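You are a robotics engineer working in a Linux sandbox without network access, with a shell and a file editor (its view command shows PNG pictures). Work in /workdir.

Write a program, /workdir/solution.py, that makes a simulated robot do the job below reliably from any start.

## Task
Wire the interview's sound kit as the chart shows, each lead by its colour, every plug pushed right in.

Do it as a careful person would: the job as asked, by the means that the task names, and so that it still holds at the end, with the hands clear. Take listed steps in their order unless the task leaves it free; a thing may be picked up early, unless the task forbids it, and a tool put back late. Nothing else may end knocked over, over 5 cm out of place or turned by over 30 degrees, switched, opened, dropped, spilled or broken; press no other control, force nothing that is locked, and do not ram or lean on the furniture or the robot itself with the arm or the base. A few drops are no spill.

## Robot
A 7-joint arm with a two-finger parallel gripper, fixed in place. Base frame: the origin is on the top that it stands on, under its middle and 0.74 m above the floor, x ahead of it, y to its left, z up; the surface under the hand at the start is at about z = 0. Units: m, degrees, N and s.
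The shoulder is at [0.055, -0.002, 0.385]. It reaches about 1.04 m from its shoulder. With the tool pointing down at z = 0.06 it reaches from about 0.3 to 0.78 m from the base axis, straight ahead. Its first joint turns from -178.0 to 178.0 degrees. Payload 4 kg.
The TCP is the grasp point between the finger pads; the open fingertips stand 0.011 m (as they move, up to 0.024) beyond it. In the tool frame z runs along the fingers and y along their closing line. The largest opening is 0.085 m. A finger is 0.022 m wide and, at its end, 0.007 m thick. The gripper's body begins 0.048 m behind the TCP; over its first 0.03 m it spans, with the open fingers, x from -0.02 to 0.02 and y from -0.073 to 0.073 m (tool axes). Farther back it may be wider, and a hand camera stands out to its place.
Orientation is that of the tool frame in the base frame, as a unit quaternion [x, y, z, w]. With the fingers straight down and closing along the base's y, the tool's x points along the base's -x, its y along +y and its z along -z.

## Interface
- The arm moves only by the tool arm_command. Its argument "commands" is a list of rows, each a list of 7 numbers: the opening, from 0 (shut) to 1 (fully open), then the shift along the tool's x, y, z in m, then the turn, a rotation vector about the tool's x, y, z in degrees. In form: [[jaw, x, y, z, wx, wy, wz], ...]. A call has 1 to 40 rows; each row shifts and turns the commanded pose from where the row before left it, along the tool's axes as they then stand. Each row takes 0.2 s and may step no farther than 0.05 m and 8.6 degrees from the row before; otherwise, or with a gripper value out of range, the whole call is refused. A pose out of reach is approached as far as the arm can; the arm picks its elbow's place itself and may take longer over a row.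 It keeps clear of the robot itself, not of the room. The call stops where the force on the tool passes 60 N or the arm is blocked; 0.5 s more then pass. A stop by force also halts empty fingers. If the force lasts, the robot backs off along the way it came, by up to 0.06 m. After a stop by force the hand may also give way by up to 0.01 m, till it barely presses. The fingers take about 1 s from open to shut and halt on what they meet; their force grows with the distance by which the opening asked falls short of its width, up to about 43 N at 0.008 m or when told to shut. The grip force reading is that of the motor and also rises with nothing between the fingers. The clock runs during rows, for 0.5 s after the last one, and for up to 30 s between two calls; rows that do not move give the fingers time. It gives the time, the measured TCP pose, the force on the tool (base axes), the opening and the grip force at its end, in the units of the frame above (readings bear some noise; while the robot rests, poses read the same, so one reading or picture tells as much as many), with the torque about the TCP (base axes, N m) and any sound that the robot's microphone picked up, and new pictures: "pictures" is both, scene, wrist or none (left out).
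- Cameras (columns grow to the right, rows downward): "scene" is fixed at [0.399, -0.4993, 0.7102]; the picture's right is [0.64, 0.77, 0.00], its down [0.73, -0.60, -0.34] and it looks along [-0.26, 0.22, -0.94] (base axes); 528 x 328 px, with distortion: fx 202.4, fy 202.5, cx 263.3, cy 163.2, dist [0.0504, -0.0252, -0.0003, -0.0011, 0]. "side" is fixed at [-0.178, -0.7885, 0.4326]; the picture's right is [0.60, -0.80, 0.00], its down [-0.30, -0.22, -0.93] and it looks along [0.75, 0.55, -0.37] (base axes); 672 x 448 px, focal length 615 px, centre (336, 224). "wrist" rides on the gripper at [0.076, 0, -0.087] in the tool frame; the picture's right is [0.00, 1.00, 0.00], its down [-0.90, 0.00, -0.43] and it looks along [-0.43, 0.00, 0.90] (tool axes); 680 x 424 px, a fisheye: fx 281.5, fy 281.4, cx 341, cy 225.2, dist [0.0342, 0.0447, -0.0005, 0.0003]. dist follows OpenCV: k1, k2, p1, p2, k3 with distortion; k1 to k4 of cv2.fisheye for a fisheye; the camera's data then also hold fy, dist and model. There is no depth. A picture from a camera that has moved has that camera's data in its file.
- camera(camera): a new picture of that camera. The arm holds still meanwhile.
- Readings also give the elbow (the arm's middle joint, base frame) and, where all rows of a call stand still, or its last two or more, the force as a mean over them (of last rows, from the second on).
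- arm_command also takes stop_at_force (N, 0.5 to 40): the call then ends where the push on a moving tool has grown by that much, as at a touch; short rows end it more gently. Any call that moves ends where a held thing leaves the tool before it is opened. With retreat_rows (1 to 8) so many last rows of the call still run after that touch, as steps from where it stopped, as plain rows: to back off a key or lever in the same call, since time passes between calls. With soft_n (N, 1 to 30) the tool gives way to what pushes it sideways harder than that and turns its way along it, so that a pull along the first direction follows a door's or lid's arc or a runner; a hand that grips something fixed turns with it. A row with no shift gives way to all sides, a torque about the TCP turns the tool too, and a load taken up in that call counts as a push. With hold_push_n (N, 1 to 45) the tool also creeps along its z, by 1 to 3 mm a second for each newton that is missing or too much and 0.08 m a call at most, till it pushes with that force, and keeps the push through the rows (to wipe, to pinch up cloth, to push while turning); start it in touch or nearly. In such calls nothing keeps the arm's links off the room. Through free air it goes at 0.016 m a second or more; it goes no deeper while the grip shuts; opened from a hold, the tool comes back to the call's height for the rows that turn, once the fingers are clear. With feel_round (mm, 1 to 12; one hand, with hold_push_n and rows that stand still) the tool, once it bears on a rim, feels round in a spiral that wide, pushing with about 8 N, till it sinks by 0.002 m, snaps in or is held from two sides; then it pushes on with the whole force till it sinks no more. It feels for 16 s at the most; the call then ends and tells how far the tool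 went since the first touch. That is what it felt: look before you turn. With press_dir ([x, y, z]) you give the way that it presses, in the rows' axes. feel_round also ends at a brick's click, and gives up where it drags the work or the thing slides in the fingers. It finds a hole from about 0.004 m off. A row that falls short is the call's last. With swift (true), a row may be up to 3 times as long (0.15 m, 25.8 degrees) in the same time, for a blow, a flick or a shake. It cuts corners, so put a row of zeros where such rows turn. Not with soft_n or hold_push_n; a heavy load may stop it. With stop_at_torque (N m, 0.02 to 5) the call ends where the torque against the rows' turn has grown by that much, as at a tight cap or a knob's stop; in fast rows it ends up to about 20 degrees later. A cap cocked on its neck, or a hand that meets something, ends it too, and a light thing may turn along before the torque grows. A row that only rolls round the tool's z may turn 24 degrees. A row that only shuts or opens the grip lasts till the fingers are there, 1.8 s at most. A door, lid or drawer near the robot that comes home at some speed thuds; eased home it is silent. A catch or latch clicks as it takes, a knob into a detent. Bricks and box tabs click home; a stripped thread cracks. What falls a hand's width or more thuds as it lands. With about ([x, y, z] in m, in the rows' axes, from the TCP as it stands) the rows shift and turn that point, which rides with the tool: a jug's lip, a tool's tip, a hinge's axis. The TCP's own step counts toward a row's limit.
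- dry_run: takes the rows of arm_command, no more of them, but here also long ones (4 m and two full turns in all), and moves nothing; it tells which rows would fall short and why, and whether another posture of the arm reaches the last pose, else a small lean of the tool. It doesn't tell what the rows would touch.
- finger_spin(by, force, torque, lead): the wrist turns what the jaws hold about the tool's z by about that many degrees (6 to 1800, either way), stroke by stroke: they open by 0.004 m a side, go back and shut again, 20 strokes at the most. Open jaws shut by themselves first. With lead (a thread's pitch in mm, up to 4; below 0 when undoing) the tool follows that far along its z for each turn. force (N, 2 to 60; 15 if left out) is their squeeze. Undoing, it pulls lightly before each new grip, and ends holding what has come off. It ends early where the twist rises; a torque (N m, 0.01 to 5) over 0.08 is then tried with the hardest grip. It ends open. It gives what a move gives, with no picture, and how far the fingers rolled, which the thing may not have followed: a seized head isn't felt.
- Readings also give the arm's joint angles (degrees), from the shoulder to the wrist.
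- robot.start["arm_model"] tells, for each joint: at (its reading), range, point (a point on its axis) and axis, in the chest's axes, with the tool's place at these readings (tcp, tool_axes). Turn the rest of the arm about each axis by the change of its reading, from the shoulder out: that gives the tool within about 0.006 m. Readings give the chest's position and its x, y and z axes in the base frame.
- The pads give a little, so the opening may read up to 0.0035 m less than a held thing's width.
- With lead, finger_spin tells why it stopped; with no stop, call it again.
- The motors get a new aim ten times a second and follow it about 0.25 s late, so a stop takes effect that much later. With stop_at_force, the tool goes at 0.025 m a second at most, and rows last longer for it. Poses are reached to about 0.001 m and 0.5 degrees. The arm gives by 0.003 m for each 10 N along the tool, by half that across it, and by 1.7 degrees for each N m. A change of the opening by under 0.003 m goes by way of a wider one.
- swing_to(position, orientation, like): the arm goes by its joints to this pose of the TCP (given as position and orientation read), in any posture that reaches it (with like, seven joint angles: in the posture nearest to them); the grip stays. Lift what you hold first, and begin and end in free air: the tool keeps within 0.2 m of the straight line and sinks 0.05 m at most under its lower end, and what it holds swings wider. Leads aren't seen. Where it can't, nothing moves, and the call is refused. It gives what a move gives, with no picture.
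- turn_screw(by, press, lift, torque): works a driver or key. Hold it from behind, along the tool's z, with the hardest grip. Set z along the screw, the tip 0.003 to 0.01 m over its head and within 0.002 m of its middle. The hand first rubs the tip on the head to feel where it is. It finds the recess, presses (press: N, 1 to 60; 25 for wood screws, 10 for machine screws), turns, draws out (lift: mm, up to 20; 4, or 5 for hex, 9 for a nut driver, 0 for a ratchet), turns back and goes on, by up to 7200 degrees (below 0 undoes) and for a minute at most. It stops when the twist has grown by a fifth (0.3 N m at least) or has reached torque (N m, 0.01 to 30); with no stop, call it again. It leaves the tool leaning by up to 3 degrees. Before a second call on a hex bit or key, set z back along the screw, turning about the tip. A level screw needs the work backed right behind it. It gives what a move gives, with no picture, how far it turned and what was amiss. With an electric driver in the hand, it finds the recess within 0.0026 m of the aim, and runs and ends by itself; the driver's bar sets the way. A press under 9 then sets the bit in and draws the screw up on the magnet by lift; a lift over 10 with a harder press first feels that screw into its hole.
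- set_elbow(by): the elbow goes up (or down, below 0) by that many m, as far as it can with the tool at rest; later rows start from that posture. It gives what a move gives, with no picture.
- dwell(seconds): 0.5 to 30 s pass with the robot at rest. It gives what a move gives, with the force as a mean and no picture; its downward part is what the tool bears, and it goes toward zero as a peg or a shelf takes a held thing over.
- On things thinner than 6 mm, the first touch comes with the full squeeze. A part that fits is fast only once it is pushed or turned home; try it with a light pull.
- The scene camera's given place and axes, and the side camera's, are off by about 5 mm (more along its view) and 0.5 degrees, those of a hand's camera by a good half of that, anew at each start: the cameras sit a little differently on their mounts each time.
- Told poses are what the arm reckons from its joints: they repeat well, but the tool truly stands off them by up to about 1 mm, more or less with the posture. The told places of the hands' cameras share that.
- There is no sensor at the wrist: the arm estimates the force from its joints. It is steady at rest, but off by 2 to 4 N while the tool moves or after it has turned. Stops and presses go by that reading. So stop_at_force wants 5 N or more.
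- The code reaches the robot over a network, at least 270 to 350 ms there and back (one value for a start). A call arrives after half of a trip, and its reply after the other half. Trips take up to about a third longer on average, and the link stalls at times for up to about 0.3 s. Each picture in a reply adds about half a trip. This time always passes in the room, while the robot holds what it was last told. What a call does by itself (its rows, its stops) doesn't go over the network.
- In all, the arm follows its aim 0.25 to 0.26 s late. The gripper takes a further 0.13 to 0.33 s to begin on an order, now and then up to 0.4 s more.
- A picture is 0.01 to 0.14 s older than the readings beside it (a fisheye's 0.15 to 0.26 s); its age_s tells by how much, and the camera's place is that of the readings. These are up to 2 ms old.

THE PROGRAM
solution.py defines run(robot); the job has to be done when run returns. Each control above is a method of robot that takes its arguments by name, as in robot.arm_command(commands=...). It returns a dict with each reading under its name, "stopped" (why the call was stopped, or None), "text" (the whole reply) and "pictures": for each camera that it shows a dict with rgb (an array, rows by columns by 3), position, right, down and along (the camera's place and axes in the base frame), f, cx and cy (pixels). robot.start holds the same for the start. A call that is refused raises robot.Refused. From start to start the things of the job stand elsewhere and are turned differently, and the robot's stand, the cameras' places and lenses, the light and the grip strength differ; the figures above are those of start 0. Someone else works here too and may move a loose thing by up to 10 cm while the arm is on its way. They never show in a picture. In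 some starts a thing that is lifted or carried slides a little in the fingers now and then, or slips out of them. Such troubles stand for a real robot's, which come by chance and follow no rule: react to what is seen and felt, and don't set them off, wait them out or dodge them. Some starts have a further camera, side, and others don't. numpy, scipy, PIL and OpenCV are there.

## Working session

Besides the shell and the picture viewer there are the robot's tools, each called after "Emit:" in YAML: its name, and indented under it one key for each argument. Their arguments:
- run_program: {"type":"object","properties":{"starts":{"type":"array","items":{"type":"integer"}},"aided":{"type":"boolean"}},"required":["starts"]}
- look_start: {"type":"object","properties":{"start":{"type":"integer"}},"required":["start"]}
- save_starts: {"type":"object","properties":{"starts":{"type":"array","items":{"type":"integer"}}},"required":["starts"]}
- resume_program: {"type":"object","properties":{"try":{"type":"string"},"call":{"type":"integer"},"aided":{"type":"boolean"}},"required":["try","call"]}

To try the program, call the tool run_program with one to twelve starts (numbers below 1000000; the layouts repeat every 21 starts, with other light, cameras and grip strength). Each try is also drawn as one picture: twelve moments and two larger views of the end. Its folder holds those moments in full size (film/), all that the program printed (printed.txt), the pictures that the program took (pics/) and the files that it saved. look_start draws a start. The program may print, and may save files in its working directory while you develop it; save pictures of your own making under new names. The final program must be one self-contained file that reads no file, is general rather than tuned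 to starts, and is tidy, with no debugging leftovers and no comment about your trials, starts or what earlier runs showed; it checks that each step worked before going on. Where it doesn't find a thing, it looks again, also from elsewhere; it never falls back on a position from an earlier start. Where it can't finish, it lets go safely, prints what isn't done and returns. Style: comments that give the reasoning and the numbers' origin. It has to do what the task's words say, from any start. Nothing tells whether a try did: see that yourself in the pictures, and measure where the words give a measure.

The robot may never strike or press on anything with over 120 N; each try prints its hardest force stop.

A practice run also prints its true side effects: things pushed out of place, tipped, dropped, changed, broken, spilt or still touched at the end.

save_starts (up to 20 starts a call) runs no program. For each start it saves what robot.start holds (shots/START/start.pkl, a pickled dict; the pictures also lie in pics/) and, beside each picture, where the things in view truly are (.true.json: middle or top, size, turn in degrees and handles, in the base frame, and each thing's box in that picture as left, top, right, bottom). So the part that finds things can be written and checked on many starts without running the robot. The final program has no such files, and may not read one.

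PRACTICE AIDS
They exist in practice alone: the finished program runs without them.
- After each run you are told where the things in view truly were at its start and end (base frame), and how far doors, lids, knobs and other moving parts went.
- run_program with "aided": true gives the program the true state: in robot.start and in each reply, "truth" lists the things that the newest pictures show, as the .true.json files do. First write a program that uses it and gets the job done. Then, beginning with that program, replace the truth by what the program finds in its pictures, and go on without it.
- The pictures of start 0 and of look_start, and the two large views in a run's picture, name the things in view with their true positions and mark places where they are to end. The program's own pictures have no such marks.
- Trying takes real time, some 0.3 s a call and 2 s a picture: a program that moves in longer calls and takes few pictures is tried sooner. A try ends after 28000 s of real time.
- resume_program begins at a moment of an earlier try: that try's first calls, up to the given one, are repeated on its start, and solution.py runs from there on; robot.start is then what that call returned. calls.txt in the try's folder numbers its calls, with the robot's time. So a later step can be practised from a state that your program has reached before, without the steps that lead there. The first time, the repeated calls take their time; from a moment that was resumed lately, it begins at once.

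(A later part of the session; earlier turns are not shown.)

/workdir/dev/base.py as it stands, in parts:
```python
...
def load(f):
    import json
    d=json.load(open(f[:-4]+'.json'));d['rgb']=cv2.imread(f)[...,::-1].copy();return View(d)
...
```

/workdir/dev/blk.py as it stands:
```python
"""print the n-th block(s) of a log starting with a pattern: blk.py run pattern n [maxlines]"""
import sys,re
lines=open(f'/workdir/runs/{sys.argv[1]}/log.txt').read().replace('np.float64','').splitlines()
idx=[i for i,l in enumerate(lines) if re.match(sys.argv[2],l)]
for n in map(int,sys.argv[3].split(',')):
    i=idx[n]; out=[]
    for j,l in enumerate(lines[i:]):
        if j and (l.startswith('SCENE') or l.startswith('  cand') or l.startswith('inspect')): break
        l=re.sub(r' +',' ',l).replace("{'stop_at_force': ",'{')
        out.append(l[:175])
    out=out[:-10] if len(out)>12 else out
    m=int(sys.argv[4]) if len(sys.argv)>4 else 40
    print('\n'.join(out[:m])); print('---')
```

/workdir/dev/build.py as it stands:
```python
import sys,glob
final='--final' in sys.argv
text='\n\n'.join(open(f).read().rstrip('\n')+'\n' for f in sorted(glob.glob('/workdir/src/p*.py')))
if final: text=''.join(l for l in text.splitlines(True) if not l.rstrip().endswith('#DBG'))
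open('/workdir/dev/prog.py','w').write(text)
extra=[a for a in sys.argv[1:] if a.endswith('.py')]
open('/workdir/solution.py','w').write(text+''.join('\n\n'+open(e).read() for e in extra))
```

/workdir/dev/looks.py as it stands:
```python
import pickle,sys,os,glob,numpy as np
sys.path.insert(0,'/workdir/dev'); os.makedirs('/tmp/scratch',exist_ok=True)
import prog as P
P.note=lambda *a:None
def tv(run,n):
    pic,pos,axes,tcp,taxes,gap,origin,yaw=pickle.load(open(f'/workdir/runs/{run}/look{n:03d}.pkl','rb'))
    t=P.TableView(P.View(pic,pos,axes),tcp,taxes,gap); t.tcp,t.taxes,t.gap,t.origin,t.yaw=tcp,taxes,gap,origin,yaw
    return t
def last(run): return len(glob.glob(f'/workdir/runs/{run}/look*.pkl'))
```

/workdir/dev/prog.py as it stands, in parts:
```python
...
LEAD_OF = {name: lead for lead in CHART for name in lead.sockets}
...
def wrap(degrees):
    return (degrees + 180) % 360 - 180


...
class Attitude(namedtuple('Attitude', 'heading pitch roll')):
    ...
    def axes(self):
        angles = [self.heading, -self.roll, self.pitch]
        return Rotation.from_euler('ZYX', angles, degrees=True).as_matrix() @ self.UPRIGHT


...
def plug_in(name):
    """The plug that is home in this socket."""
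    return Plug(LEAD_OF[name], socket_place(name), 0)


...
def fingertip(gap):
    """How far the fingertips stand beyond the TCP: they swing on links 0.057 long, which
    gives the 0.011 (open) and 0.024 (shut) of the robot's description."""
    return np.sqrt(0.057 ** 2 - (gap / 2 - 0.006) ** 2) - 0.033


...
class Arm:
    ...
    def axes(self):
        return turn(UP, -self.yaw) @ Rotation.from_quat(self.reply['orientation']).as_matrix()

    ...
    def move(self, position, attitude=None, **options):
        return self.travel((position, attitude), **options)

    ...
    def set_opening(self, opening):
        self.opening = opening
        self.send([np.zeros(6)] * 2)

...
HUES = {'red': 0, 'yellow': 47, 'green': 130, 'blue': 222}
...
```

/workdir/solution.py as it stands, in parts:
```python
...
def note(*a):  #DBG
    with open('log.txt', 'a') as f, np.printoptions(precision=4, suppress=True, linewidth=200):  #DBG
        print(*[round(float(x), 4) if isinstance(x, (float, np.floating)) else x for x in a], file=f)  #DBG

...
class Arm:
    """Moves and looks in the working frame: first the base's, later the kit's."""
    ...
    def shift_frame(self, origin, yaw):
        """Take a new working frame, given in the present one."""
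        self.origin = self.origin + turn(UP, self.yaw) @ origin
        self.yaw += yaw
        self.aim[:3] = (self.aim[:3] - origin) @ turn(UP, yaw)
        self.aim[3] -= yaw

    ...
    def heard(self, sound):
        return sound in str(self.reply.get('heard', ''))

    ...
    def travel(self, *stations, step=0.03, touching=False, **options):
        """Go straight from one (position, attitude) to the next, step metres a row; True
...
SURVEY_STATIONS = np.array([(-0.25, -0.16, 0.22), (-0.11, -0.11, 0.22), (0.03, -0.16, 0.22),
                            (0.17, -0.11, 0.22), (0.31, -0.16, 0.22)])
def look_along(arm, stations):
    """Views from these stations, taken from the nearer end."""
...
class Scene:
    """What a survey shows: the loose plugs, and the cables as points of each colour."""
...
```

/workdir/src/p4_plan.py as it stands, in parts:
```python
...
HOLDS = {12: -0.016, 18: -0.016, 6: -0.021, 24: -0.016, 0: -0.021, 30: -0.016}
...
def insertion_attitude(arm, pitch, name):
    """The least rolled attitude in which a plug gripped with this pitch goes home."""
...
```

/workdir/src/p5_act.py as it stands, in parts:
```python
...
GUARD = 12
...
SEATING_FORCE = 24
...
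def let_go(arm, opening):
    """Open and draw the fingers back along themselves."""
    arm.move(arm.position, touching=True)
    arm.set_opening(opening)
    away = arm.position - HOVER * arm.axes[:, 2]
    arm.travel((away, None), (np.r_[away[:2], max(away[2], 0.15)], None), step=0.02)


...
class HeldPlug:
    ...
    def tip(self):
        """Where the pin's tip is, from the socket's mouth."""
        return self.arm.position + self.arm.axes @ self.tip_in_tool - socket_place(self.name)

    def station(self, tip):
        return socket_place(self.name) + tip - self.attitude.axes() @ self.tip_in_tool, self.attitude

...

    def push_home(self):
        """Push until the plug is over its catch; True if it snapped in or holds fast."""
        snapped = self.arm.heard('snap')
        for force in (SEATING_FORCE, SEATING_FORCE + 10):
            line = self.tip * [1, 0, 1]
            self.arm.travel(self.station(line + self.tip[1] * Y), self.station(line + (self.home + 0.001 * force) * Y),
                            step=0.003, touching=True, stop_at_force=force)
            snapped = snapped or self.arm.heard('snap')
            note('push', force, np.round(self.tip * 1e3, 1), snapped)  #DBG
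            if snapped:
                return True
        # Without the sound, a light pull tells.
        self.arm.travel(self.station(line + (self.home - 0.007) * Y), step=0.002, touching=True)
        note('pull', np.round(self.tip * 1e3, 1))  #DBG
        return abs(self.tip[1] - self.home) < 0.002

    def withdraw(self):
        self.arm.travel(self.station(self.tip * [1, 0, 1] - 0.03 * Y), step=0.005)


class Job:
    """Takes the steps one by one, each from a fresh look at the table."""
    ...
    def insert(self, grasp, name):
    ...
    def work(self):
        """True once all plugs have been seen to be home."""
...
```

View /tmp/scratch/ih.png

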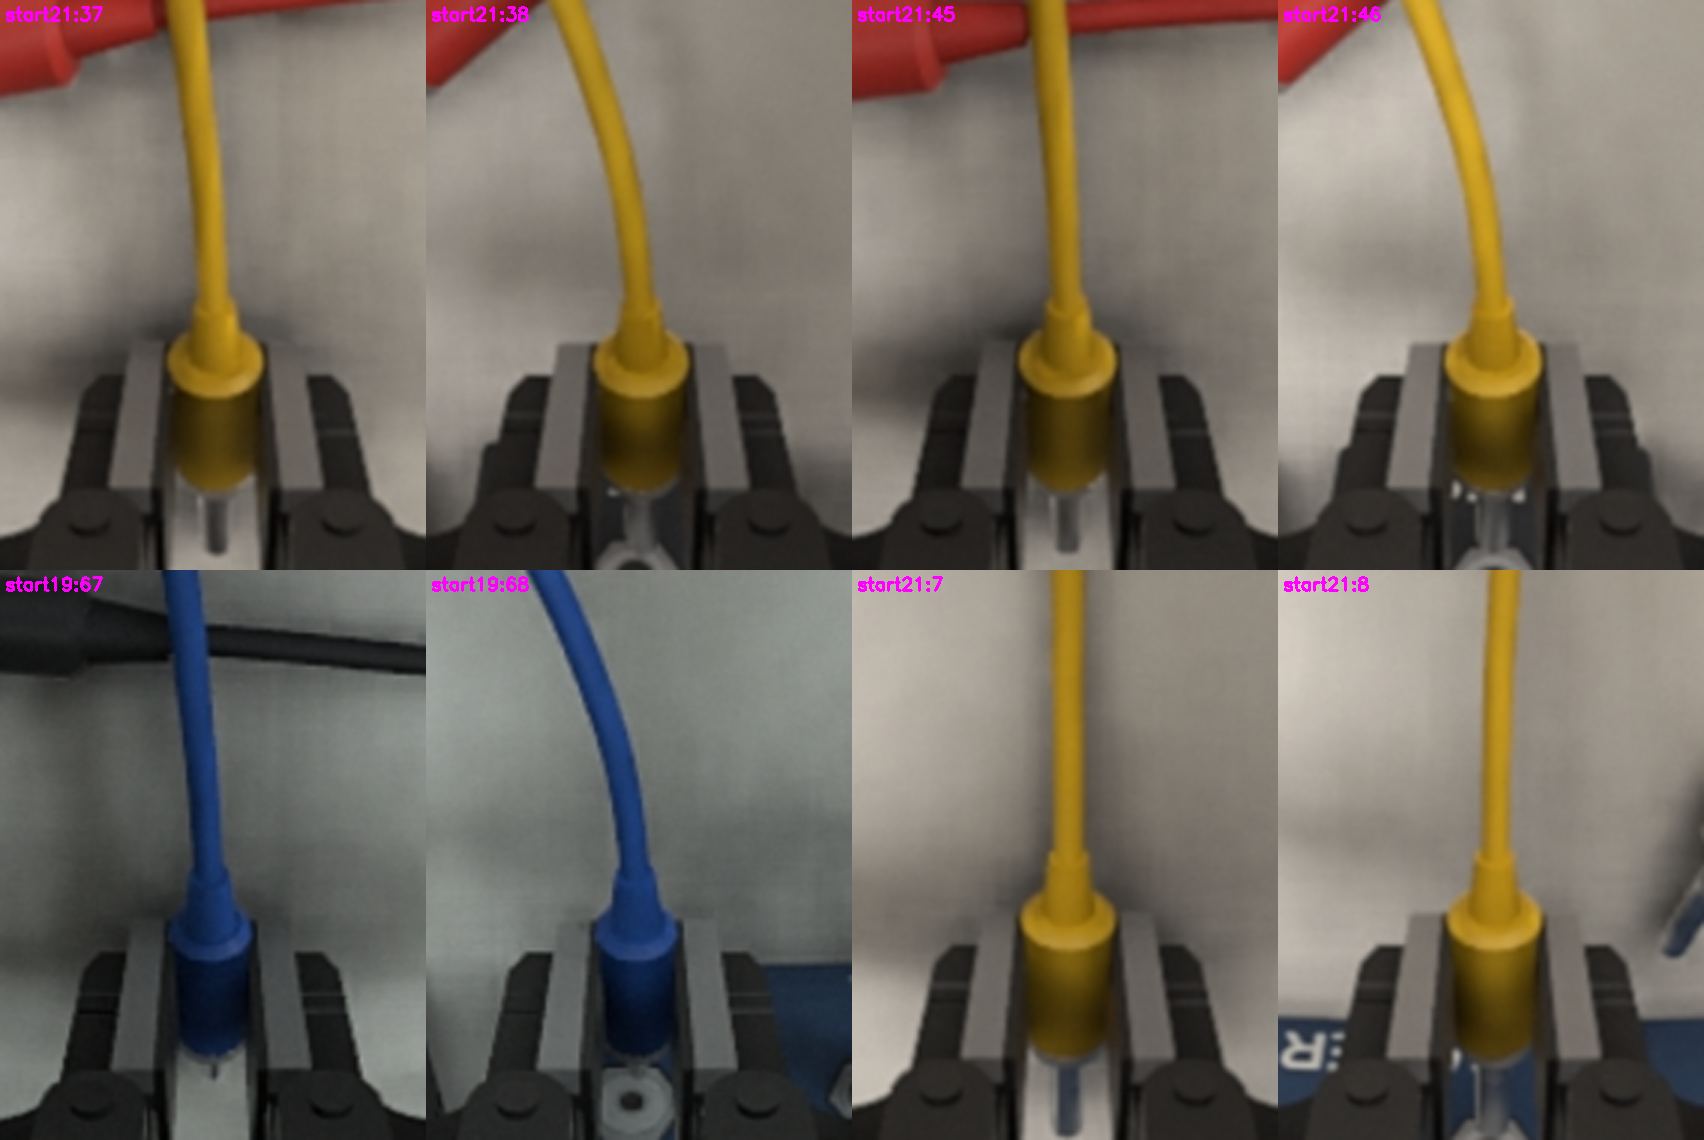

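```bash
cd /workdir && sed -n 1,6p runs/009_start21/calls.txt | cut -c1-200; grep -n "KIT" runs/009_start21/log.txt; grep -n -B3 "^INSERT GUEST" runs/009_start21/log.txt | cut -c1-220 | head -8; awk '$0~/24[0-9]\.[0-9]/' runs/009_start21/calls.txt | cut -c1-140 | head; ls runs/009_start21 | grep -v look; python3 -c "
import json,glob
f=sorted(glob.glob('/workdir/shots/0/pics/*scene*.true.json'))[0]
d=json.load(open(f))
for t in (d if isinstance(d,list) else d.get('things',d)): print(str(t)[:130])
"
```

```text
1 1.5 s arm_command
2 6.9 s swing_to
3 9.2 s arm_command
4 9.6 s camera
5 12.1 s arm_command
6 12.5 s camera
13:KIT [ 0.4347 -0.1451  0.    ] 0.0073 [ 0.0008 -0.0002 -0.0036 -0.0024  0.0003  0.0021]
181-  cand green 0.5343 0.1962 [ 0.3775 -0.0642  0.006 ] 26.2754
182-SCENE [('red', -133, -109, -50), ('yellow', -192, -71, 32), ('black', 118, -53, 9), ('black', 59, -63, 9), ('blue', 148, -138, 47), ('green', 384, -78, 26), ('green', 438, -50, 25)]
183-   options [('yellow', -192, 'GUEST OUT', 0.06), ('red', -133, 'MIXER MIC A', 0.12), ('black', 59, 'MIXER POWER', 1.37), ('black', 118, 'BATTERY POWER', 1.38), ('black', 118, 'MIXER POWER', 1.49), ('black', 59, 'BATT
184:INSERT GUEST OUT [-0.1916 -0.0712  0.007 ] (-0.016, 0, 12, 0, 0.004)
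--
231-  cand green 0.5273 0.1926 [ 0.378  -0.0638  0.006 ] 26.2835
232-SCENE [('red', -133, -109, -50), ('yellow', -192, -74, 35), ('black', 59, -62, 8), ('black', 118, -53, 9), ('blue', 148, -138, 47), ('green', 385, -77, 26), ('green', 438, -50, 26)]
233-   options [('yellow', -192, 'GUEST OUT', 0.06), ('red', -133, 'MIXER MIC A', 0.12), ('black', 59, 'MIXER POWER', 1.37), ('black', 118, 'BATTERY POWER', 1.38), ('black', 118, 'MIXER POWER', 1.49), ('black', 59, 'BATT
114 245.8 s arm_command
115 246.2 s camera
116 249.9 s arm_command
calls.txt
film
film.png
log.txt
pics
printed.txt
solution.py
{'name': 'red lead', 'centre': [0.236, -0.363, 0.003], 'corners': [[0.203, -0.421, 0.002], [0.248, -0.431, 0.002], [0.28, -0.286, 
{'name': 'red plug', 'centre': [0.226, -0.244, 0.007], 'size': [0.014, 0.014, 0.07], 'yaw': -10.0, 'tilt': 90, 'foot_top_z': [0.0,
{'name': 'red plug', 'centre': [0.285, -0.254, 0.007], 'size': [0.014, 0.014, 0.07], 'yaw': -10.0, 'tilt': 90, 'foot_top_z': [0.0,
{'name': 'yellow lead', 'centre': [0.357, -0.326, 0.003], 'corners': [[0.316, -0.379, 0.002], [0.353, -0.392, 0.002], [0.411, -0.2
{'name': 'yellow plug', 'centre': [0.364, -0.206, 0.007], 'size': [0.014, 0.014, 0.07], 'yaw': -18.0, 'tilt': 90, 'foot_top_z': [0
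{'name': 'yellow plug', 'centre': [0.421, -0.225, 0.007], 'size': [0.014, 0.014, 0.07], 'yaw': -18.0, 'tilt': 90, 'foot_top_z': [0
{'name': 'black lead', 'centre': [0.54, -0.308, 0.002], 'corners': [[0.497, -0.23, 0.006], [0.533, -0.374, 0.002], [0.573, -0.366,
{'name': 'black plug', 'centre': [0.493, -0.208, 0.006], 'size': [0.012, 0.012, 0.05], 'yaw': 9.0, 'tilt': 90, 'foot_top_z': [0.0,
{'name': 'black plug', 'centre': [0.553, -0.198, 0.006], 'size': [0.012, 0.012, 0.05], 'yaw': 9.0, 'tilt': 90, 'foot_top_z': [0.0,
{'name': 'blue lead', 'centre': [0.644, -0.4, 0.002], 'corners': [[0.603, -0.322, 0.006], [0.63, -0.464, 0.002], [0.677, -0.457, 0
{'name': 'blue plug', 'centre': [0.6, -0.297, 0.006], 'size': [0.012, 0.012, 0.054], 'yaw': 7.0, 'tilt': 90, 'foot_top_z': [0.0, 0
{'name': 'blue plug', 'centre': [0.66, -0.29, 0.006], 'size': [0.012, 0.012, 0.054], 'yaw': 7.0, 'tilt': 90, 'foot_top_z': [0.0, 0
{'name': 'green lead', 'centre': [0.894, -0.302, 0.002], 'corners': [[0.829, -0.242, 0.006], [0.908, -0.368, 0.002], [0.943, -0.34
{'name': 'green plug', 'centre': [0.818, -0.22, 0.006], 'size': [0.012, 0.012, 0.054], 'yaw': 27.0, 'tilt': 90, 'foot_top_z': [0.0
{'name': 'green plug', 'centre': [0.871, -0.192, 0.006], 'size': [0.012, 0.012, 0.054], 'yaw': 27.0, 'tilt': 90, 'foot_top_z': [0.
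```

```bash
cd /workdir && python3 - <<'E'
import glob,re,numpy as np
# z of the hole as found, per plug type; and number of plugs missing from scenes
Z={}
for d in sorted(glob.glob('runs/00[89]_*')):
    L=open(d+'/log.txt').read().splitlines()
    seated=0;name=None;miss=[]
    for i,l in enumerate(L):
        if l.startswith('INSERT'): name=' '.join(l.split('[')[0].split()[1:]); seated+=1
        if l.startswith('FAILED'): seated-=1
        if l.startswith('SCENE'):
            n=l.count("('")
            miss.append(10-seated-n)
        if l.startswith('poke'): last=[float(x) for x in re.findall(r'-?\d+\.\d*',l.split('] [')[1])]
        if l.startswith('push 24'):
            Z.setdefault(name,[]).append((last[2],'True' in l))
    print(d[5:],''.join(map(str,miss)))
for k,v in Z.items(): print(k,np.round(np.percentile([a for a,b in v if b],[0,25,50,75,100]),1),[a for a,b in v if not b])
E
```

```text
008_start1 000000000000
008_start10 000000000000
008_start11 000000000000000000
008_start12 000000000000
008_start13 000000000000
008_start2 000000000000
008_start30 00000000000000000000001000
008_start4 00000000000000
008_start5 000000000000
008_start6 00000000000000
008_start7 00000000000000000000000000
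008_start8 0000000000
009_start15 0000000000
009_start17 00000000000000000
009_start18 00000000000000
009_start19 00000000000000000
009_start20 000000000000000
009_start21 00000000000000000
009_start24 00000000000000
009_start28 00000000000000
009_start32 00000000000000
009_start35 00000000000
009_start37 0000000000
009_start51 0000000000
MIXER POWER [-0.4 -0.2  0.   0.1  0.4] []
BATTERY POWER [-0.4 -0.2 -0.1  0.1  0.2] []
GUEST OUT [-0.4 -0.2  0.   0.1  0.2] [2.4, 2.9, 1.4]
MIXER MIC B [-0.4 -0.1  0.   0.   0.3] []
RECORDER IN [-1.4 -0.2 -0.   0.2  0.3] []
HOST OUT [-0.5 -0.2 -0.1  0.1  0.4] [2.2]
MIXER MIC A [-0.4 -0.2  0.   0.2  3.4] [1.4]
RECORDER OUT [-0.5 -0.1  0.   0.2  0.5] []
MIXER OUT [-0.3  0.   0.1  0.2  0.7] [0.9]
SPEAKER IN [-0.6  0.   0.1  0.2  0.7] []
```

```bash
cd /workdir && python3 - <<'E'
import re
p='src/p5_act.py'
s=open(p).read()
old=s[s.index("    def push_home(self):"):s.index("    def withdraw(self):")]
new='''    def push_home(self):
        """Push until the plug is over its catch; True if it snapped in or holds fast.

        A plug whose cable lay over another lead was gripped up to 6 degrees nose down, and
        a push bends the hand the same way.  Its pin then jams, so each push that stalls is
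        followed by one with the nose raised.
        """
        snapped, level, line = self.arm.heard('snap'), self.attitude, self.tip * [1, 0, 1]
        for rise, force in ((0, SEATING_FORCE), (3, SEATING_FORCE), (6, SEATING_FORCE), (4, SEATING_FORCE + 10)):
            self.attitude = level._replace(pitch=level.pitch + rise)
            self.arm.travel(self.station(line + self.tip[1] * Y), self.station(line + (self.home + 0.001 * force) * Y),
                            step=0.003, touching=True, stop_at_force=force)
            note('push', force, np.round(self.tip * 1e3, 1), self.arm.heard('snap'), rise)  #DBG
            if snapped or self.arm.heard('snap'):
                return True
        # Without the sound, a light pull tells.
        self.arm.travel(self.station(line + (self.home - 0.007) * Y), step=0.002, touching=True)
        note('pull', np.round(self.tip * 1e3, 1))  #DBG
        return abs(self.tip[1] - self.home) < 0.002

'''
s=s.replace(old,new)
open(p,'w').write(s)
E
cat > dev/resume.py <<'E'
"""resume.py RUN PATTERN N [steps]: builds solution.py so that it goes on from the survey before the N-th log line matching PATTERN; prints the call to resume at."""
import sys,re,pickle,subprocess,numpy as np
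run,pat,n=sys.argv[1],sys.argv[2],int(sys.argv[3]); count=int(sys.argv[4]) if len(sys.argv)>4 else 1
L=open(f'/workdir/runs/{run}/log.txt').read().splitlines()
at=[i for i,l in enumerate(L) if re.match(pat,l)][n]
seated=set()
for l in L[:at]:
    if l.startswith('INSERT'): seated.add(' '.join(l.split('[')[0].split()[1:]))
    if l.startswith('FAILED'): seated.discard(l[7:].strip())
t=[re.search(r" t ([\d.]+)",l).group(1) for l in L[:at] if l.startswith('   cmd')][-1]
call=[int(l.split()[0]) for l in open(f'/workdir/runs/{run}/calls.txt') if l.split()[1]==t][0]
*_,origin,yaw=pickle.load(open(f'/workdir/runs/{run}/look001.pkl','rb'))
off=[float(x) for x in [l for l in L if l.startswith('KIT')][0].split('[')[2].strip(' ]').split()]
open('/tmp/scratch/extra.py','w').write(f'''
def run(robot):
    arm = Arm(robot); arm.shift_frame(np.array({origin.tolist()}), {float(yaw)}); arm.camera_offset = np.array({off})
    arm.opening = arm.gap
    job = Job(arm); job.seated = {seated!r} or set()
    for _ in range({count}):
        if len(job.seated) < 10: job.step(Scene(look_along(arm, SURVEY_STATIONS), job.seated))
''')
subprocess.run(['python3','/workdir/dev/build.py','/tmp/scratch/extra.py'])
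print('call',call,sorted(seated))
E
python3 dev/resume.py 009_start21 "INSERT GUEST" 0; python3 dev/resume.py 009_start19 "INSERT MIXER OUT" 0;  python3 dev/resume.py 009_start21 "INSERT GUEST" 0; python3 dev/blk.py 009_start17 "INSERT MIXER MIC A" 0 60 | grep -v cmd
```

```text
call 112 ['HOST OUT', 'MIXER MIC B', 'RECORDER IN']
call 200 ['GUEST OUT', 'HOST OUT', 'MIXER MIC B', 'MIXER POWER', 'RECORDER IN', 'RECORDER OUT']
call 112 ['HOST OUT', 'MIXER MIC B', 'RECORDER IN']
INSERT MIXER MIC A [-0.1209 -0.0688 0.007 ] (-0.016, 0, 12, 0, 0.004)
 look 72
hover 0.0357 [-0.5832 -0.0548 0. ] -0.2021 [-0.2885 0.117 -0.3614]
grip 0.014 0.0141 [ 0.1437 -0.2206 0.346 ]
 look 73
 look 74
poke [ 0.3097 0. -0.0827] [ 0.3 1.2 -0.3]
poke [ 0.3097 0. -1.8827] [ 0.3 1.1 -2.8]
poke [0.3097 0. 1.7173] [1.2 2.4 2.4]
poke [-1.2491 0. 0.8173] [-0.4 1.3 0.5]
poke [1.8685 0. 0.8173] [ 1.7 1.3 -0.1]
poke [-1.2491 0. -0.9827] [-1.1 1.1 -2. ]
poke [ 1.8685 0. -0.9827] [ 2.5 1.2 -2. ]
poke [ 0.3097 0. -3.5827] [ 0.8 1.3 -3.6]
poke [0.3097 0. 3.4173] [0.6 9.5 3.4]
push 24 [ 0.6 34.7 0.4] True
---
```

Emit:
resume_program:
  try: "009_start21"
  call: 112

```text
start 21: the program ran to its end; ended at 295 s after 29 calls; force stops 0; side effects: none; picture: runs/010_start21/film.png
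truly, at the start (base frame, m): red lead middle [0.236, -0.363, 0.003]; red plug middle [0.226, -0.244, 0.007], turned -10.0 degrees; red plug middle [0.285, -0.254, 0.007], turned -10.0 degrees; yellow lead middle [0.357, -0.326, 0.003]; yellow plug middle [0.364, -0.206, 0.007], turned -18.0 degrees; yellow plug middle [0.421, -0.225, 0.007], turned -18.0 degrees; black lead middle [0.54, -0.308, 0.002]; black plug middle [0.493, -0.208, 0.006], turned 9.0 degrees; black plug middle [0.553, -0.198, 0.006], turned 9.0 degrees; blue lead middle [0.644, -0.4, 0.002]; blue plug middle [0.6, -0.297, 0.006], turned 7.0 degrees; blue plug middle [0.66, -0.29, 0.006], turned 7.0 degrees; green lead middle [0.894, -0.302, 0.002]; green plug middle [0.818, -0.22, 0.006], turned 27.0 degrees; green plug middle [0.871, -0.192, 0.006], turned 27.0 degrees
truly, at the end (base frame, m): red lead middle [0.186, -0.29, 0.013]; red plug middle [0.175, -0.15, 0.038], turned 0.0 degrees; red plug middle [0.309, -0.247, 0.007], turned -50.0 degrees; yellow lead middle [0.345, -0.261, 0.019]; yellow plug middle [0.275, -0.15, 0.038], turned 0.0 degrees; yellow plug middle [0.411, -0.15, 0.038], turned 0.0 degrees; black lead middle [0.54, -0.308, 0.002]; black plug middle [0.493, -0.208, 0.006], turned 9.0 degrees; black plug middle [0.553, -0.198, 0.006], turned 9.0 degrees; blue lead middle [0.693, -0.296, 0.012]; blue plug middle [0.581, -0.281, 0.006], turned 47.0 degrees; blue plug middle [0.684, -0.158, 0.038], turned 0.0 degrees; green lead middle [0.894, -0.302, 0.002]; green plug middle [0.818, -0.22, 0.006], turned 27.0 degrees; green plug middle [0.871, -0.192, 0.006], turned 27.0 degrees; wiring chart middle [0.456, 0.119, 0.133], turned -2.0 degrees
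```

```bash
cd /workdir && grep -A22 "^grip" runs/010_start21/log.txt | sed 's/  */ /g' | cut -c1-150; python3 dev/resume.py 009_start19 "INSERT MIXER OUT" 0
```

```text
grip 0.014 0.0135 [ 0.9913 -0.6439 0.646 ]
 look 7
 cmd 24 {'stop_at_force': 12} t 267.7 [-159.3 -59.9 59.2] [ 0.3 11.9 -0. ] [0.0, 0.1, -0.9] 0.0135 
 look 8
 cmd 3 t 269.8 [-159.9 -55.8 59. ] [ 0.3 11.9 -0. ] [0.4, 0.4, -1.6] 0.0135 
 cmd 8 {'stop_at_force': 24} t 272.3 [-158.8 -48.1 60. ] [-0.4 11.1 0.4] [-3.0, -12.7, 3.6] 0.0135 
poke [0. 0. 0.] [1.6 2.8 1.3]
 cmd 3 t 273.8 [-160.2 -54.5 56.2] [-0.3 12.2 0.3] [-1.0, -0.5, 1.0] 0.0135 
 cmd 8 {'stop_at_force': 24} t 276.3 [-159. -49.6 57. ] [-0. 10.7 0.2] [-0.7, -11.6, 0.0] 0.0135 
poke [-0. 0. -1.8] [ 1.1 1.1 -2.1]
 cmd 3 t 277.8 [-159.4 -55.7 59.4] [ 0.1 12. 0.2] [1.5, 1.2, -0.9] 0.0135 
 cmd 8 {'stop_at_force': 24} t 280.2 [-159.5 -41.3 60.4] [-0. 12.1 0.1] [0.5, -3.7, 3.1] 0.0135 
poke [0. 0. 1.8] [0.5 9.9 2.6]
 cmd 17 {'stop_at_force': 24} t 282.9 [-159.4 -37.4 60.5] [-0.3 11.7 0.1] [-0.8, 0.1, 0.3] 0.0135 stopped in row 9: the force on the tool changed by a
push 24 [ 0.9 13.7 2.3] False 0
 cmd 16 {'stop_at_force': 24} t 286.0 [-159.6 -30.9 58.1] [-0.1 13.2 0.3] [0.5, -0.3, -0.5] 0.0135 stopped in row 11: the force on the tool changed by
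push 24 [ 0.6 20.7 1.2] False 3
 cmd 15 {'stop_at_force': 24} t 289.5 [-159.4 -21.5 56.5] [-0.1 15.3 0.1] [-1.0, 0.4, -0.7] 0.0135 stopped in row 13: the force on the tool changed by
push 24 [ 0.7 30.7 1.5] True 6
 cmd 2 t 290.9 [-159.4 -21.5 56.5] [-0.1 15.3 0.1] [-1.0, 0.4, -0.7] 0.0135 
 cmd 2 t 292.5 [-159.3 -21.6 56.2] [-0.2 15.8 -0.1] [-1.6, -0.1, -1.6] 0.0216 
 cmd 7 t 294.8 [-159.2 -36.5 149.6] [-0.2 15.8 -0. ] [-1.1, 2.6, 0.0] 0.0216 
call 200 ['GUEST OUT', 'HOST OUT', 'MIXER MIC B', 'MIXER POWER', 'RECORDER IN', 'RECORDER OUT']
```

Emit:
resume_program:
  try: "009_start19"
  call: 200

```text
start 19: the program ran to its end; ended at 491 s after 24 calls; force stops 0; side effects: none; picture: runs/011_start19/film.png
truly, at the start (base frame, m): red lead middle [0.198, -0.391, 0.003]; red plug middle [0.169, -0.274, 0.007], turned -1.0 degrees; red plug middle [0.229, -0.275, 0.007], turned -1.0 degrees; yellow lead middle [0.322, -0.34, 0.003]; yellow plug middle [0.275, -0.229, 0.007], turned 8.0 degrees; yellow plug middle [0.335, -0.221, 0.007], turned 8.0 degrees; black lead middle [0.446, -0.387, 0.002]; black plug middle [0.454, -0.277, 0.006], turned -20.0 degrees; black plug middle [0.51, -0.298, 0.006], turned -20.0 degrees; blue lead middle [0.551, -0.409, 0.002]; blue plug middle [0.556, -0.296, 0.006], turned -18.0 degrees; blue plug middle [0.613, -0.315, 0.006], turned -18.0 degrees; green lead middle [0.796, -0.315, 0.002]; green plug middle [0.799, -0.203, 0.006], turned -17.0 degrees; green plug middle [0.856, -0.22, 0.006], turned -17.0 degrees; wiring chart middle [0.463, 0.105, 0.133], turned -3.0 degrees
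truly, at the end (base frame, m): red lead middle [0.21, -0.291, 0.012]; red plug middle [0.175, -0.15, 0.038], turned 0.0 degrees; red plug middle [0.338, -0.239, 0.007], turned -45.0 degrees; yellow lead middle [0.353, -0.259, 0.02]; yellow plug middle [0.275, -0.15, 0.038], turned 1.0 degrees; yellow plug middle [0.411, -0.15, 0.038], turned 0.0 degrees; black lead middle [0.45, -0.288, 0.012]; black plug middle [0.459, -0.16, 0.038], turned 0.0 degrees; black plug middle [0.564, -0.268, 0.006], turned -59.0 degrees; blue lead middle [0.596, -0.257, 0.02]; blue plug middle [0.507, -0.158, 0.038], turned 0.0 degrees; blue plug middle [0.684, -0.158, 0.038], turned 0.0 degrees; green lead middle [0.76, -0.285, 0.012]; green plug middle [0.736, -0.158, 0.038], turned -1.0 degrees; green plug middle [0.858, -0.218, 0.006], turned -30.0 degrees; wiring chart middle [0.463, 0.105, 0.133], turned -3.0 degrees
```

```bash
cd /workdir && grep -A22 "^grip" runs/011_start19/log.txt | sed 's/  */ /g' | cut -c1-150
```

```text
grip 0.012 0.0115 [-0.2478 -0.8535 0.8374]
 look 7
 cmd 27 {'stop_at_force': 12} t 474.0 [ 71.3 -43.2 59.8] [ 0.1 12.2 -0.1] [0.5, -0.5, -0.3] 0.0115 
 look 8
 cmd 3 t 476.1 [ 71.8 -39.1 59.4] [ 0.2 12.1 -0.2] [0.5, 0.1, 1.1] 0.0115 
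 cmd 8 {'stop_at_force': 24} t 478.6 [ 71.9 -27.5 60.5] [-0.4 11.7 0.5] [-0.4, -6.8, 2.4] 0.0115 
poke [0. 0. 0.] [0.3 7.3 1.2]
 cmd 14 {'stop_at_force': 24} t 481.9 [ 71.5 -24.2 61.3] [-1.2 10.1 0.5] [-0.6, -0.6, 0.5] 0.0115 stopped in row 12: the force on the tool changed by 
push 24 [ 0.4 10. 1.1] False 0
 cmd 13 {'stop_at_force': 24} t 485.3 [ 72.2 -21.3 59.3] [-0.5 13.2 0.2] [0.3, -1.7, -1.1] 0.0115 stopped in row 13: the force on the tool changed by 
push 24 [ 0.6 14.1 1. ] True 3
 cmd 2 t 486.6 [ 72.2 -21.3 59.3] [-0.5 13.2 0.2] [-0.1, -1.9, -1.1] 0.0115 
 cmd 2 t 488.3 [ 72.2 -21.3 59.3] [-0.5 13.2 0.2] [0.1, -0.2, -0.1] 0.0196 
 cmd 7 t 490.6 [ 71.4 -32.3 150. ] [-0.5 13.2 0.2] [-0.9, -1.9, -0.8] 0.0196 
```

```bash
cd /workdir && cat > dev/slide.py <<'E'
import sys,re,glob; sys.path.insert(0,'/workdir/dev')
from looks import *
import cv2
for d in sorted(glob.glob(f'/workdir/runs/{sys.argv[1]}_*')):
    run=d.split('/')[-1]; L=open(d+'/log.txt').read().splitlines(); out=[]
    for i,l in enumerate(L):
        if l.startswith('INSERT'): name=' '.join(l.split('[')[0].split()[1:])
        if l.startswith('SHIFT'): name=None
        if l.startswith('grip') and name and L[i+1].startswith('   look'):
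            n=int(L[i+1].split()[1])
            if not any(x.startswith('   look') for x in L[i+2:i+5]): out.append(f'{name}:lost'); continue
            col=P.LEAD_OF[name].colour
            if col=='black': continue
            e=[]
            for k in (n,n+1):
                pic=pickle.load(open(f'{d}/look{k:03d}.pkl','rb'))[0]
                rgb=np.asarray(pic['rgb']).astype(np.float32); cx=int(pic['cx'])
                sat=(rgb.max(2)-rgb.min(2))/(rgb.max(2)+10)
                hue=cv2.cvtColor(rgb/255,cv2.COLOR_RGB2HSV)[...,0]
                m=(sat>0.45)&(abs(P.wrap(hue-P.HUES[col]))<30)
                w=m[225:312,cx-22:cx+23].sum(1)
                e.append(np.argmax(w>19))
            out.append(f'{e[1]-e[0]:d}' + (f'({name} {n})' if abs(e[1]-e[0])>1 else ''))
    print(run[4:],' '.join(out))
E
python3 dev/slide.py 009
```

```text
start15 1 1 0 0 1 2(RECORDER OUT 55) 1 0
start17 2(MIXER MIC B 15) 1 2(RECORDER IN 31) 0 1 1 1 0
start18 1 0 0 0 0 0 0 0
start19 1 1 0 0 0 0 0 0 1
start20 1 1 0 1 0 1 1 1
start21 1 1 0 1 1 1 0 1 1 1
start24 1 0 0 0 1 0 1 0
start28 0 1 1 2(MIXER MIC B 39) 1 1 1 1
start32 1 1 1 1 1 1 1 0
start35 2(MIXER MIC B 7) 2(GUEST OUT 15) 1 1 1 0 1 0
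start37 1 0 0 1 1 0 1 1
start51 2(GUEST OUT 7) 2(MIXER MIC B 23) 1 1 1 0 1 -2(MIXER OUT 79)
```

```bash
cd /workdir && python3 dev/resume.py 009_start15 "inspect" 0 && python3 - <<'E'
s=open('/tmp/scratch/extra.py').read()
s=s[:s.index("    for _ in range")]+'''
    def loosen(name, by):
        plug = plug_in(name)
        attitude = next(filter(None, (insertion_attitude(arm, pitch, name) for pitch in HOLDS)))
        along = attitude.axes()[:, 2]
        position = plug.at(HOLDS[attitude.pitch]) - (fingertip(0.012) - 0.002) * along
        arm.opening = opening = 2 * plug.lead.radius + 0.008
        arm.travel((position - 0.14 * along, attitude), (position - 0.03 * along, None))
        arm.move(position, step=0.005, stop_at_force=GUARD)
        arm.set_opening(0)
        for k in range(1, 30):
            arm.move(position - 0.002 * k * Y, touching=True)
            if position[1] - arm.position[1] > by: break
        note('LOOSENED', name, (position - arm.position) * 1e3)
        let_go(arm, opening)
    loosen('GUEST OUT', 0.007); loosen('MIXER POWER', 0.005); loosen('SPEAKER IN', 0.005); loosen('MIXER MIC B', 0.004)
    print(job.work())
'''
open('/tmp/scratch/extra.py','w').write(s)
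E
python3 dev/build.py /tmp/scratch/extra.py; tail -3 runs/009_start15/calls.txt
```

```text
call 256 ['BATTERY POWER', 'GUEST OUT', 'HOST OUT', 'MIXER MIC A', 'MIXER MIC B', 'MIXER OUT', 'MIXER POWER', 'RECORDER IN', 'RECORDER OUT', 'SPEAKER IN']
255 550.9 s camera
256 553.8 s arm_command
257 554.1 s camera
```

Emit:
resume_program:
  try: "009_start15"
  call: 256

```text
start 15: the program ran to its end; ended at 962 s after 207 calls; force stops 0; side effects: none; picture: runs/012_start15/film.png
truly, at the start (base frame, m): red lead middle [0.485, -0.048, 0.006]; red plug middle [0.364, -0.061, 0.007], turned 84.0 degrees; red plug middle [0.376, -0.004, 0.007], turned 81.0 degrees; yellow lead middle [0.535, 0.017, 0.004]; yellow plug middle [0.43, 0.068, 0.007], turned 51.0 degrees; yellow plug middle [0.461, 0.114, 0.007], turned 51.0 degrees; black lead middle [0.543, 0.119, 0.002]; black plug middle [0.465, 0.197, 0.006], turned 29.0 degrees; black plug middle [0.517, 0.226, 0.006], turned 29.0 degrees; blue lead middle [0.701, 0.267, 0.002]; blue plug middle [0.589, 0.267, 0.006], turned 74.0 degrees; blue plug middle [0.605, 0.324, 0.006], turned 74.0 degrees; green lead middle [0.82, 0.355, 0.002]; green plug middle [0.708, 0.35, 0.006], turned 77.0 degrees; green plug middle [0.721, 0.409, 0.006], turned 77.0 degrees
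truly, at the end (base frame, m): red lead middle [0.37, 0.008, 0.022]; red plug middle [0.23, 0.018, 0.038], turned 45.0 degrees; red plug middle [0.363, 0.15, 0.038], turned 45.0 degrees; yellow lead middle [0.427, 0.057, 0.018]; yellow plug middle [0.301, 0.088, 0.038], turned 45.0 degrees; yellow plug middle [0.397, 0.184, 0.038], turned 45.0 degrees; black lead middle [0.559, 0.19, 0.019]; black plug middle [0.438, 0.211, 0.038], turned 45.0 degrees; black plug middle [0.534, 0.307, 0.038], turned 45.0 degrees; blue lead middle [0.603, 0.239, 0.022]; blue plug middle [0.47, 0.247, 0.038], turned 45.0 degrees; blue plug middle [0.595, 0.372, 0.038], turned 45.0 degrees; green lead middle [0.742, 0.369, 0.02]; green plug middle [0.632, 0.409, 0.038], turned 45.0 degrees; green plug middle [0.702, 0.479, 0.038], turned 45.0 degrees; wiring chart middle [0.251, 0.404, 0.133], turned 49.0 degrees
True
```

```bash
cd /workdir && grep -E "^(LOOSENED|inspect|push|pull|SCENE|INSERT|FAILED|SHIFT)|stopped" runs/012_start15/log.txt | sed 's/  */ /g' | cut -c1-130
```

```text
LOOSENED GUEST OUT [ 0.4539 7.6341 -0.1808]
LOOSENED MIXER POWER [-0.3905 12.6235 0.4192]
LOOSENED SPEAKER IN [ 0.0865 16.6024 1.0847]
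LOOSENED MIXER MIC B [0.0569 4.5555 0.4192]
inspect HOST OUT 0.0236 [-0.9047 0.9182 0. ] 0.7
inspect GUEST OUT 0.0222 [-0.8991 -6.7186 0. ] 8.5
 cmd 13 {'stop_at_force': 24} t 667.4 [-160.3 -21.9 59.9] [-0.2 11.1 0.3] [0.5, -1.1, -0.1] 0.0135 stopped in row 10: the force on
push 24 [ 0.1 29.2 -0.7] False 0
 cmd 12 {'stop_at_force': 24} t 669.9 [-159.9 -23.4 59.4] [ 0.1 15. -0.1] [0.1, -0.8, 2.7] 0.0135 stopped in row 8: the force on t
push 24 [-0.1 29.2 2.3] False 3
 cmd 12 {'stop_at_force': 24} t 672.3 [-160.3 -24.1 58.8] [-0.1 17.4 0.1] [-0.2, -1.4, 2.2] 0.0135 stopped in row 7: the force on 
push 24 [-0.2 29.2 3.9] False 6
 cmd 14 {'stop_at_force': 34} t 675.1 [-160.2 -18.9 57.7] [-0.6 14.3 -0.2] [0.4, -0.5, 0.1] 0.0139 stopped in row 10: the force on
push 34 [ 0.3 33.5 -0. ] False 4
pull [-0.5 33.1 1.3]
inspect MIXER MIC A 0.0225 [-0.0768 0.9279 0. ] 0.7
inspect MIXER MIC B 0.0276 [-0.208 -4.5808 0. ] 5.9
 cmd 12 {'stop_at_force': 24} t 693.1 [-24.3 -21.2 59.5] [-0.2 11.1 0.2] [0.6, 0.1, -0.7] 0.0139 stopped in row 10: the force on t
push 24 [-0.1 29.1 -0.7] False 0
 cmd 12 {'stop_at_force': 24} t 695.9 [-24.1 -22.2 58.8] [ 0.1 15.2 0.1] [0.8, -0.2, 2.2] 0.0139 stopped in row 10: the force on t
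push 24 [-0.1 29.6 2.3] False 3
 cmd 12 {'stop_at_force': 24} t 698.5 [-24.3 -22.8 58. ] [-0.1 17.4 -0. ] [-0.4, -0.6, 1.7] 0.0139 stopped in row 9: the force on 
push 24 [-0.2 29.6 3.5] False 6
 cmd 14 {'stop_at_force': 34} t 701.9 [-24.6 -17. 57.9] [-0.6 14.1 -0.1] [0.9, -1.7, 0.1] 0.0139 stopped in row 12: the force on t
push 34 [-0.1 34.4 0.3] False 4
pull [-0.6 34.4 1.7]
inspect MIXER POWER 0.7878 [-9.3282 6.155 0. ] -0.9
inspect MIXER OUT 0.014 [-0.3994 1.3429 0. ] 0.9
inspect BATTERY POWER 0.0588 [0.031 2.2435 0. ] 0.5
inspect RECORDER IN 0.0232 [-0.1116 1.652 0. ] 0.3
inspect RECORDER OUT 0.0772 [0.1021 4.4125 0. ] 0.5
inspect SPEAKER IN 0.8763 [ 4.6751 13.8005 0. ] -0.1
SCENE [('black', 21, -24, 22), ('green', 408, -32, -21)]
SHIFT black 0.63 [ 0.0209 -0.024 0.006 ] (-0.028, 0, 20, 12, 0.006) -> [ 0.0209 -0.075 0.006 ] 0.0
 cmd 2 t 737.8 [ 25.3 -47.1 33.3] [22.4 19.7 12.2] [-0.2, -0.8, 1.1] 0.0 stopped in row 2: the held thing left the tool; the comma
SCENE [('black', 23, -23, 22), ('green', 408, -32, -21)]
SHIFT black 1.22 [ 0.0229 -0.0231 0.006 ] (-0.058, 0, 20, 0, 0.006) -> [ 0.0229 -0.075 0.006 ] 0.0
SCENE [('black', 19, -73, 15), ('green', 408, -32, -20)]
INSERT MIXER POWER [ 0.0185 -0.0731 0.006 ] (-0.016, 0, 12, 0, 0.004)
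 cmd 14 {'stop_at_force': 24} t 824.1 [ 23.6 -21. 58. ] [-0.2 11.2 0.3] [1.7, -1.2, -0.8] 0.0119 stopped in row 12: the force on t
push 24 [-0.2 9.6 -0.5] True 0
SCENE [('green', 408, -32, -20)]
SHIFT green 1.65 [ 0.4083 -0.0315 0.006 ] (-0.075, -35, 32, 0, 0.006) -> [ 0.3483 -0.085 0.006 ] -45.4695
SCENE [('green', 408, -33, -20)]
SHIFT green 2.24 [ 0.4077 -0.0325 0.006 ] (-0.028, -35, 32, 0, 0.006) -> [ 0.3577 -0.075 0.006 ] -45.3602
SCENE [('green', 361, -72, -39)]
INSERT SPEAKER IN [ 0.3615 -0.0723 0.006 ] (-0.016, 0, 18, 4, 0.004)
push 24 [ 0.2 13.1 -0.1] True 0
inspect HOST OUT 0.02 [-0.73 1.2234 0. ] 0.9
inspect GUEST OUT 0.0248 [-0.9211 0.1689 0. ] 1.3
inspect MIXER MIC A 0.0127 [-0.5277 1.394 0. ] 0.9
inspect MIXER MIC B 0.0153 [-0.6036 0.3063 0. ] 1.1
inspect MIXER POWER 0.049 [-0.7593 2.3885 0. ] 0.3
inspect MIXER OUT 0.0158 [-1.242 1.5135 0. ] 0.5
inspect BATTERY POWER 0.0668 [-0.846 2.4291 0. ] 0.5
inspect RECORDER IN 0.0275 [-0.8038 1.5906 0. ] 0.5
inspect RECORDER OUT 0.0807 [-0.643 3.7243 0. ] 0.5
inspect SPEAKER IN 0.0781 [-0.6562 4.1173 0. ] 0.3
```

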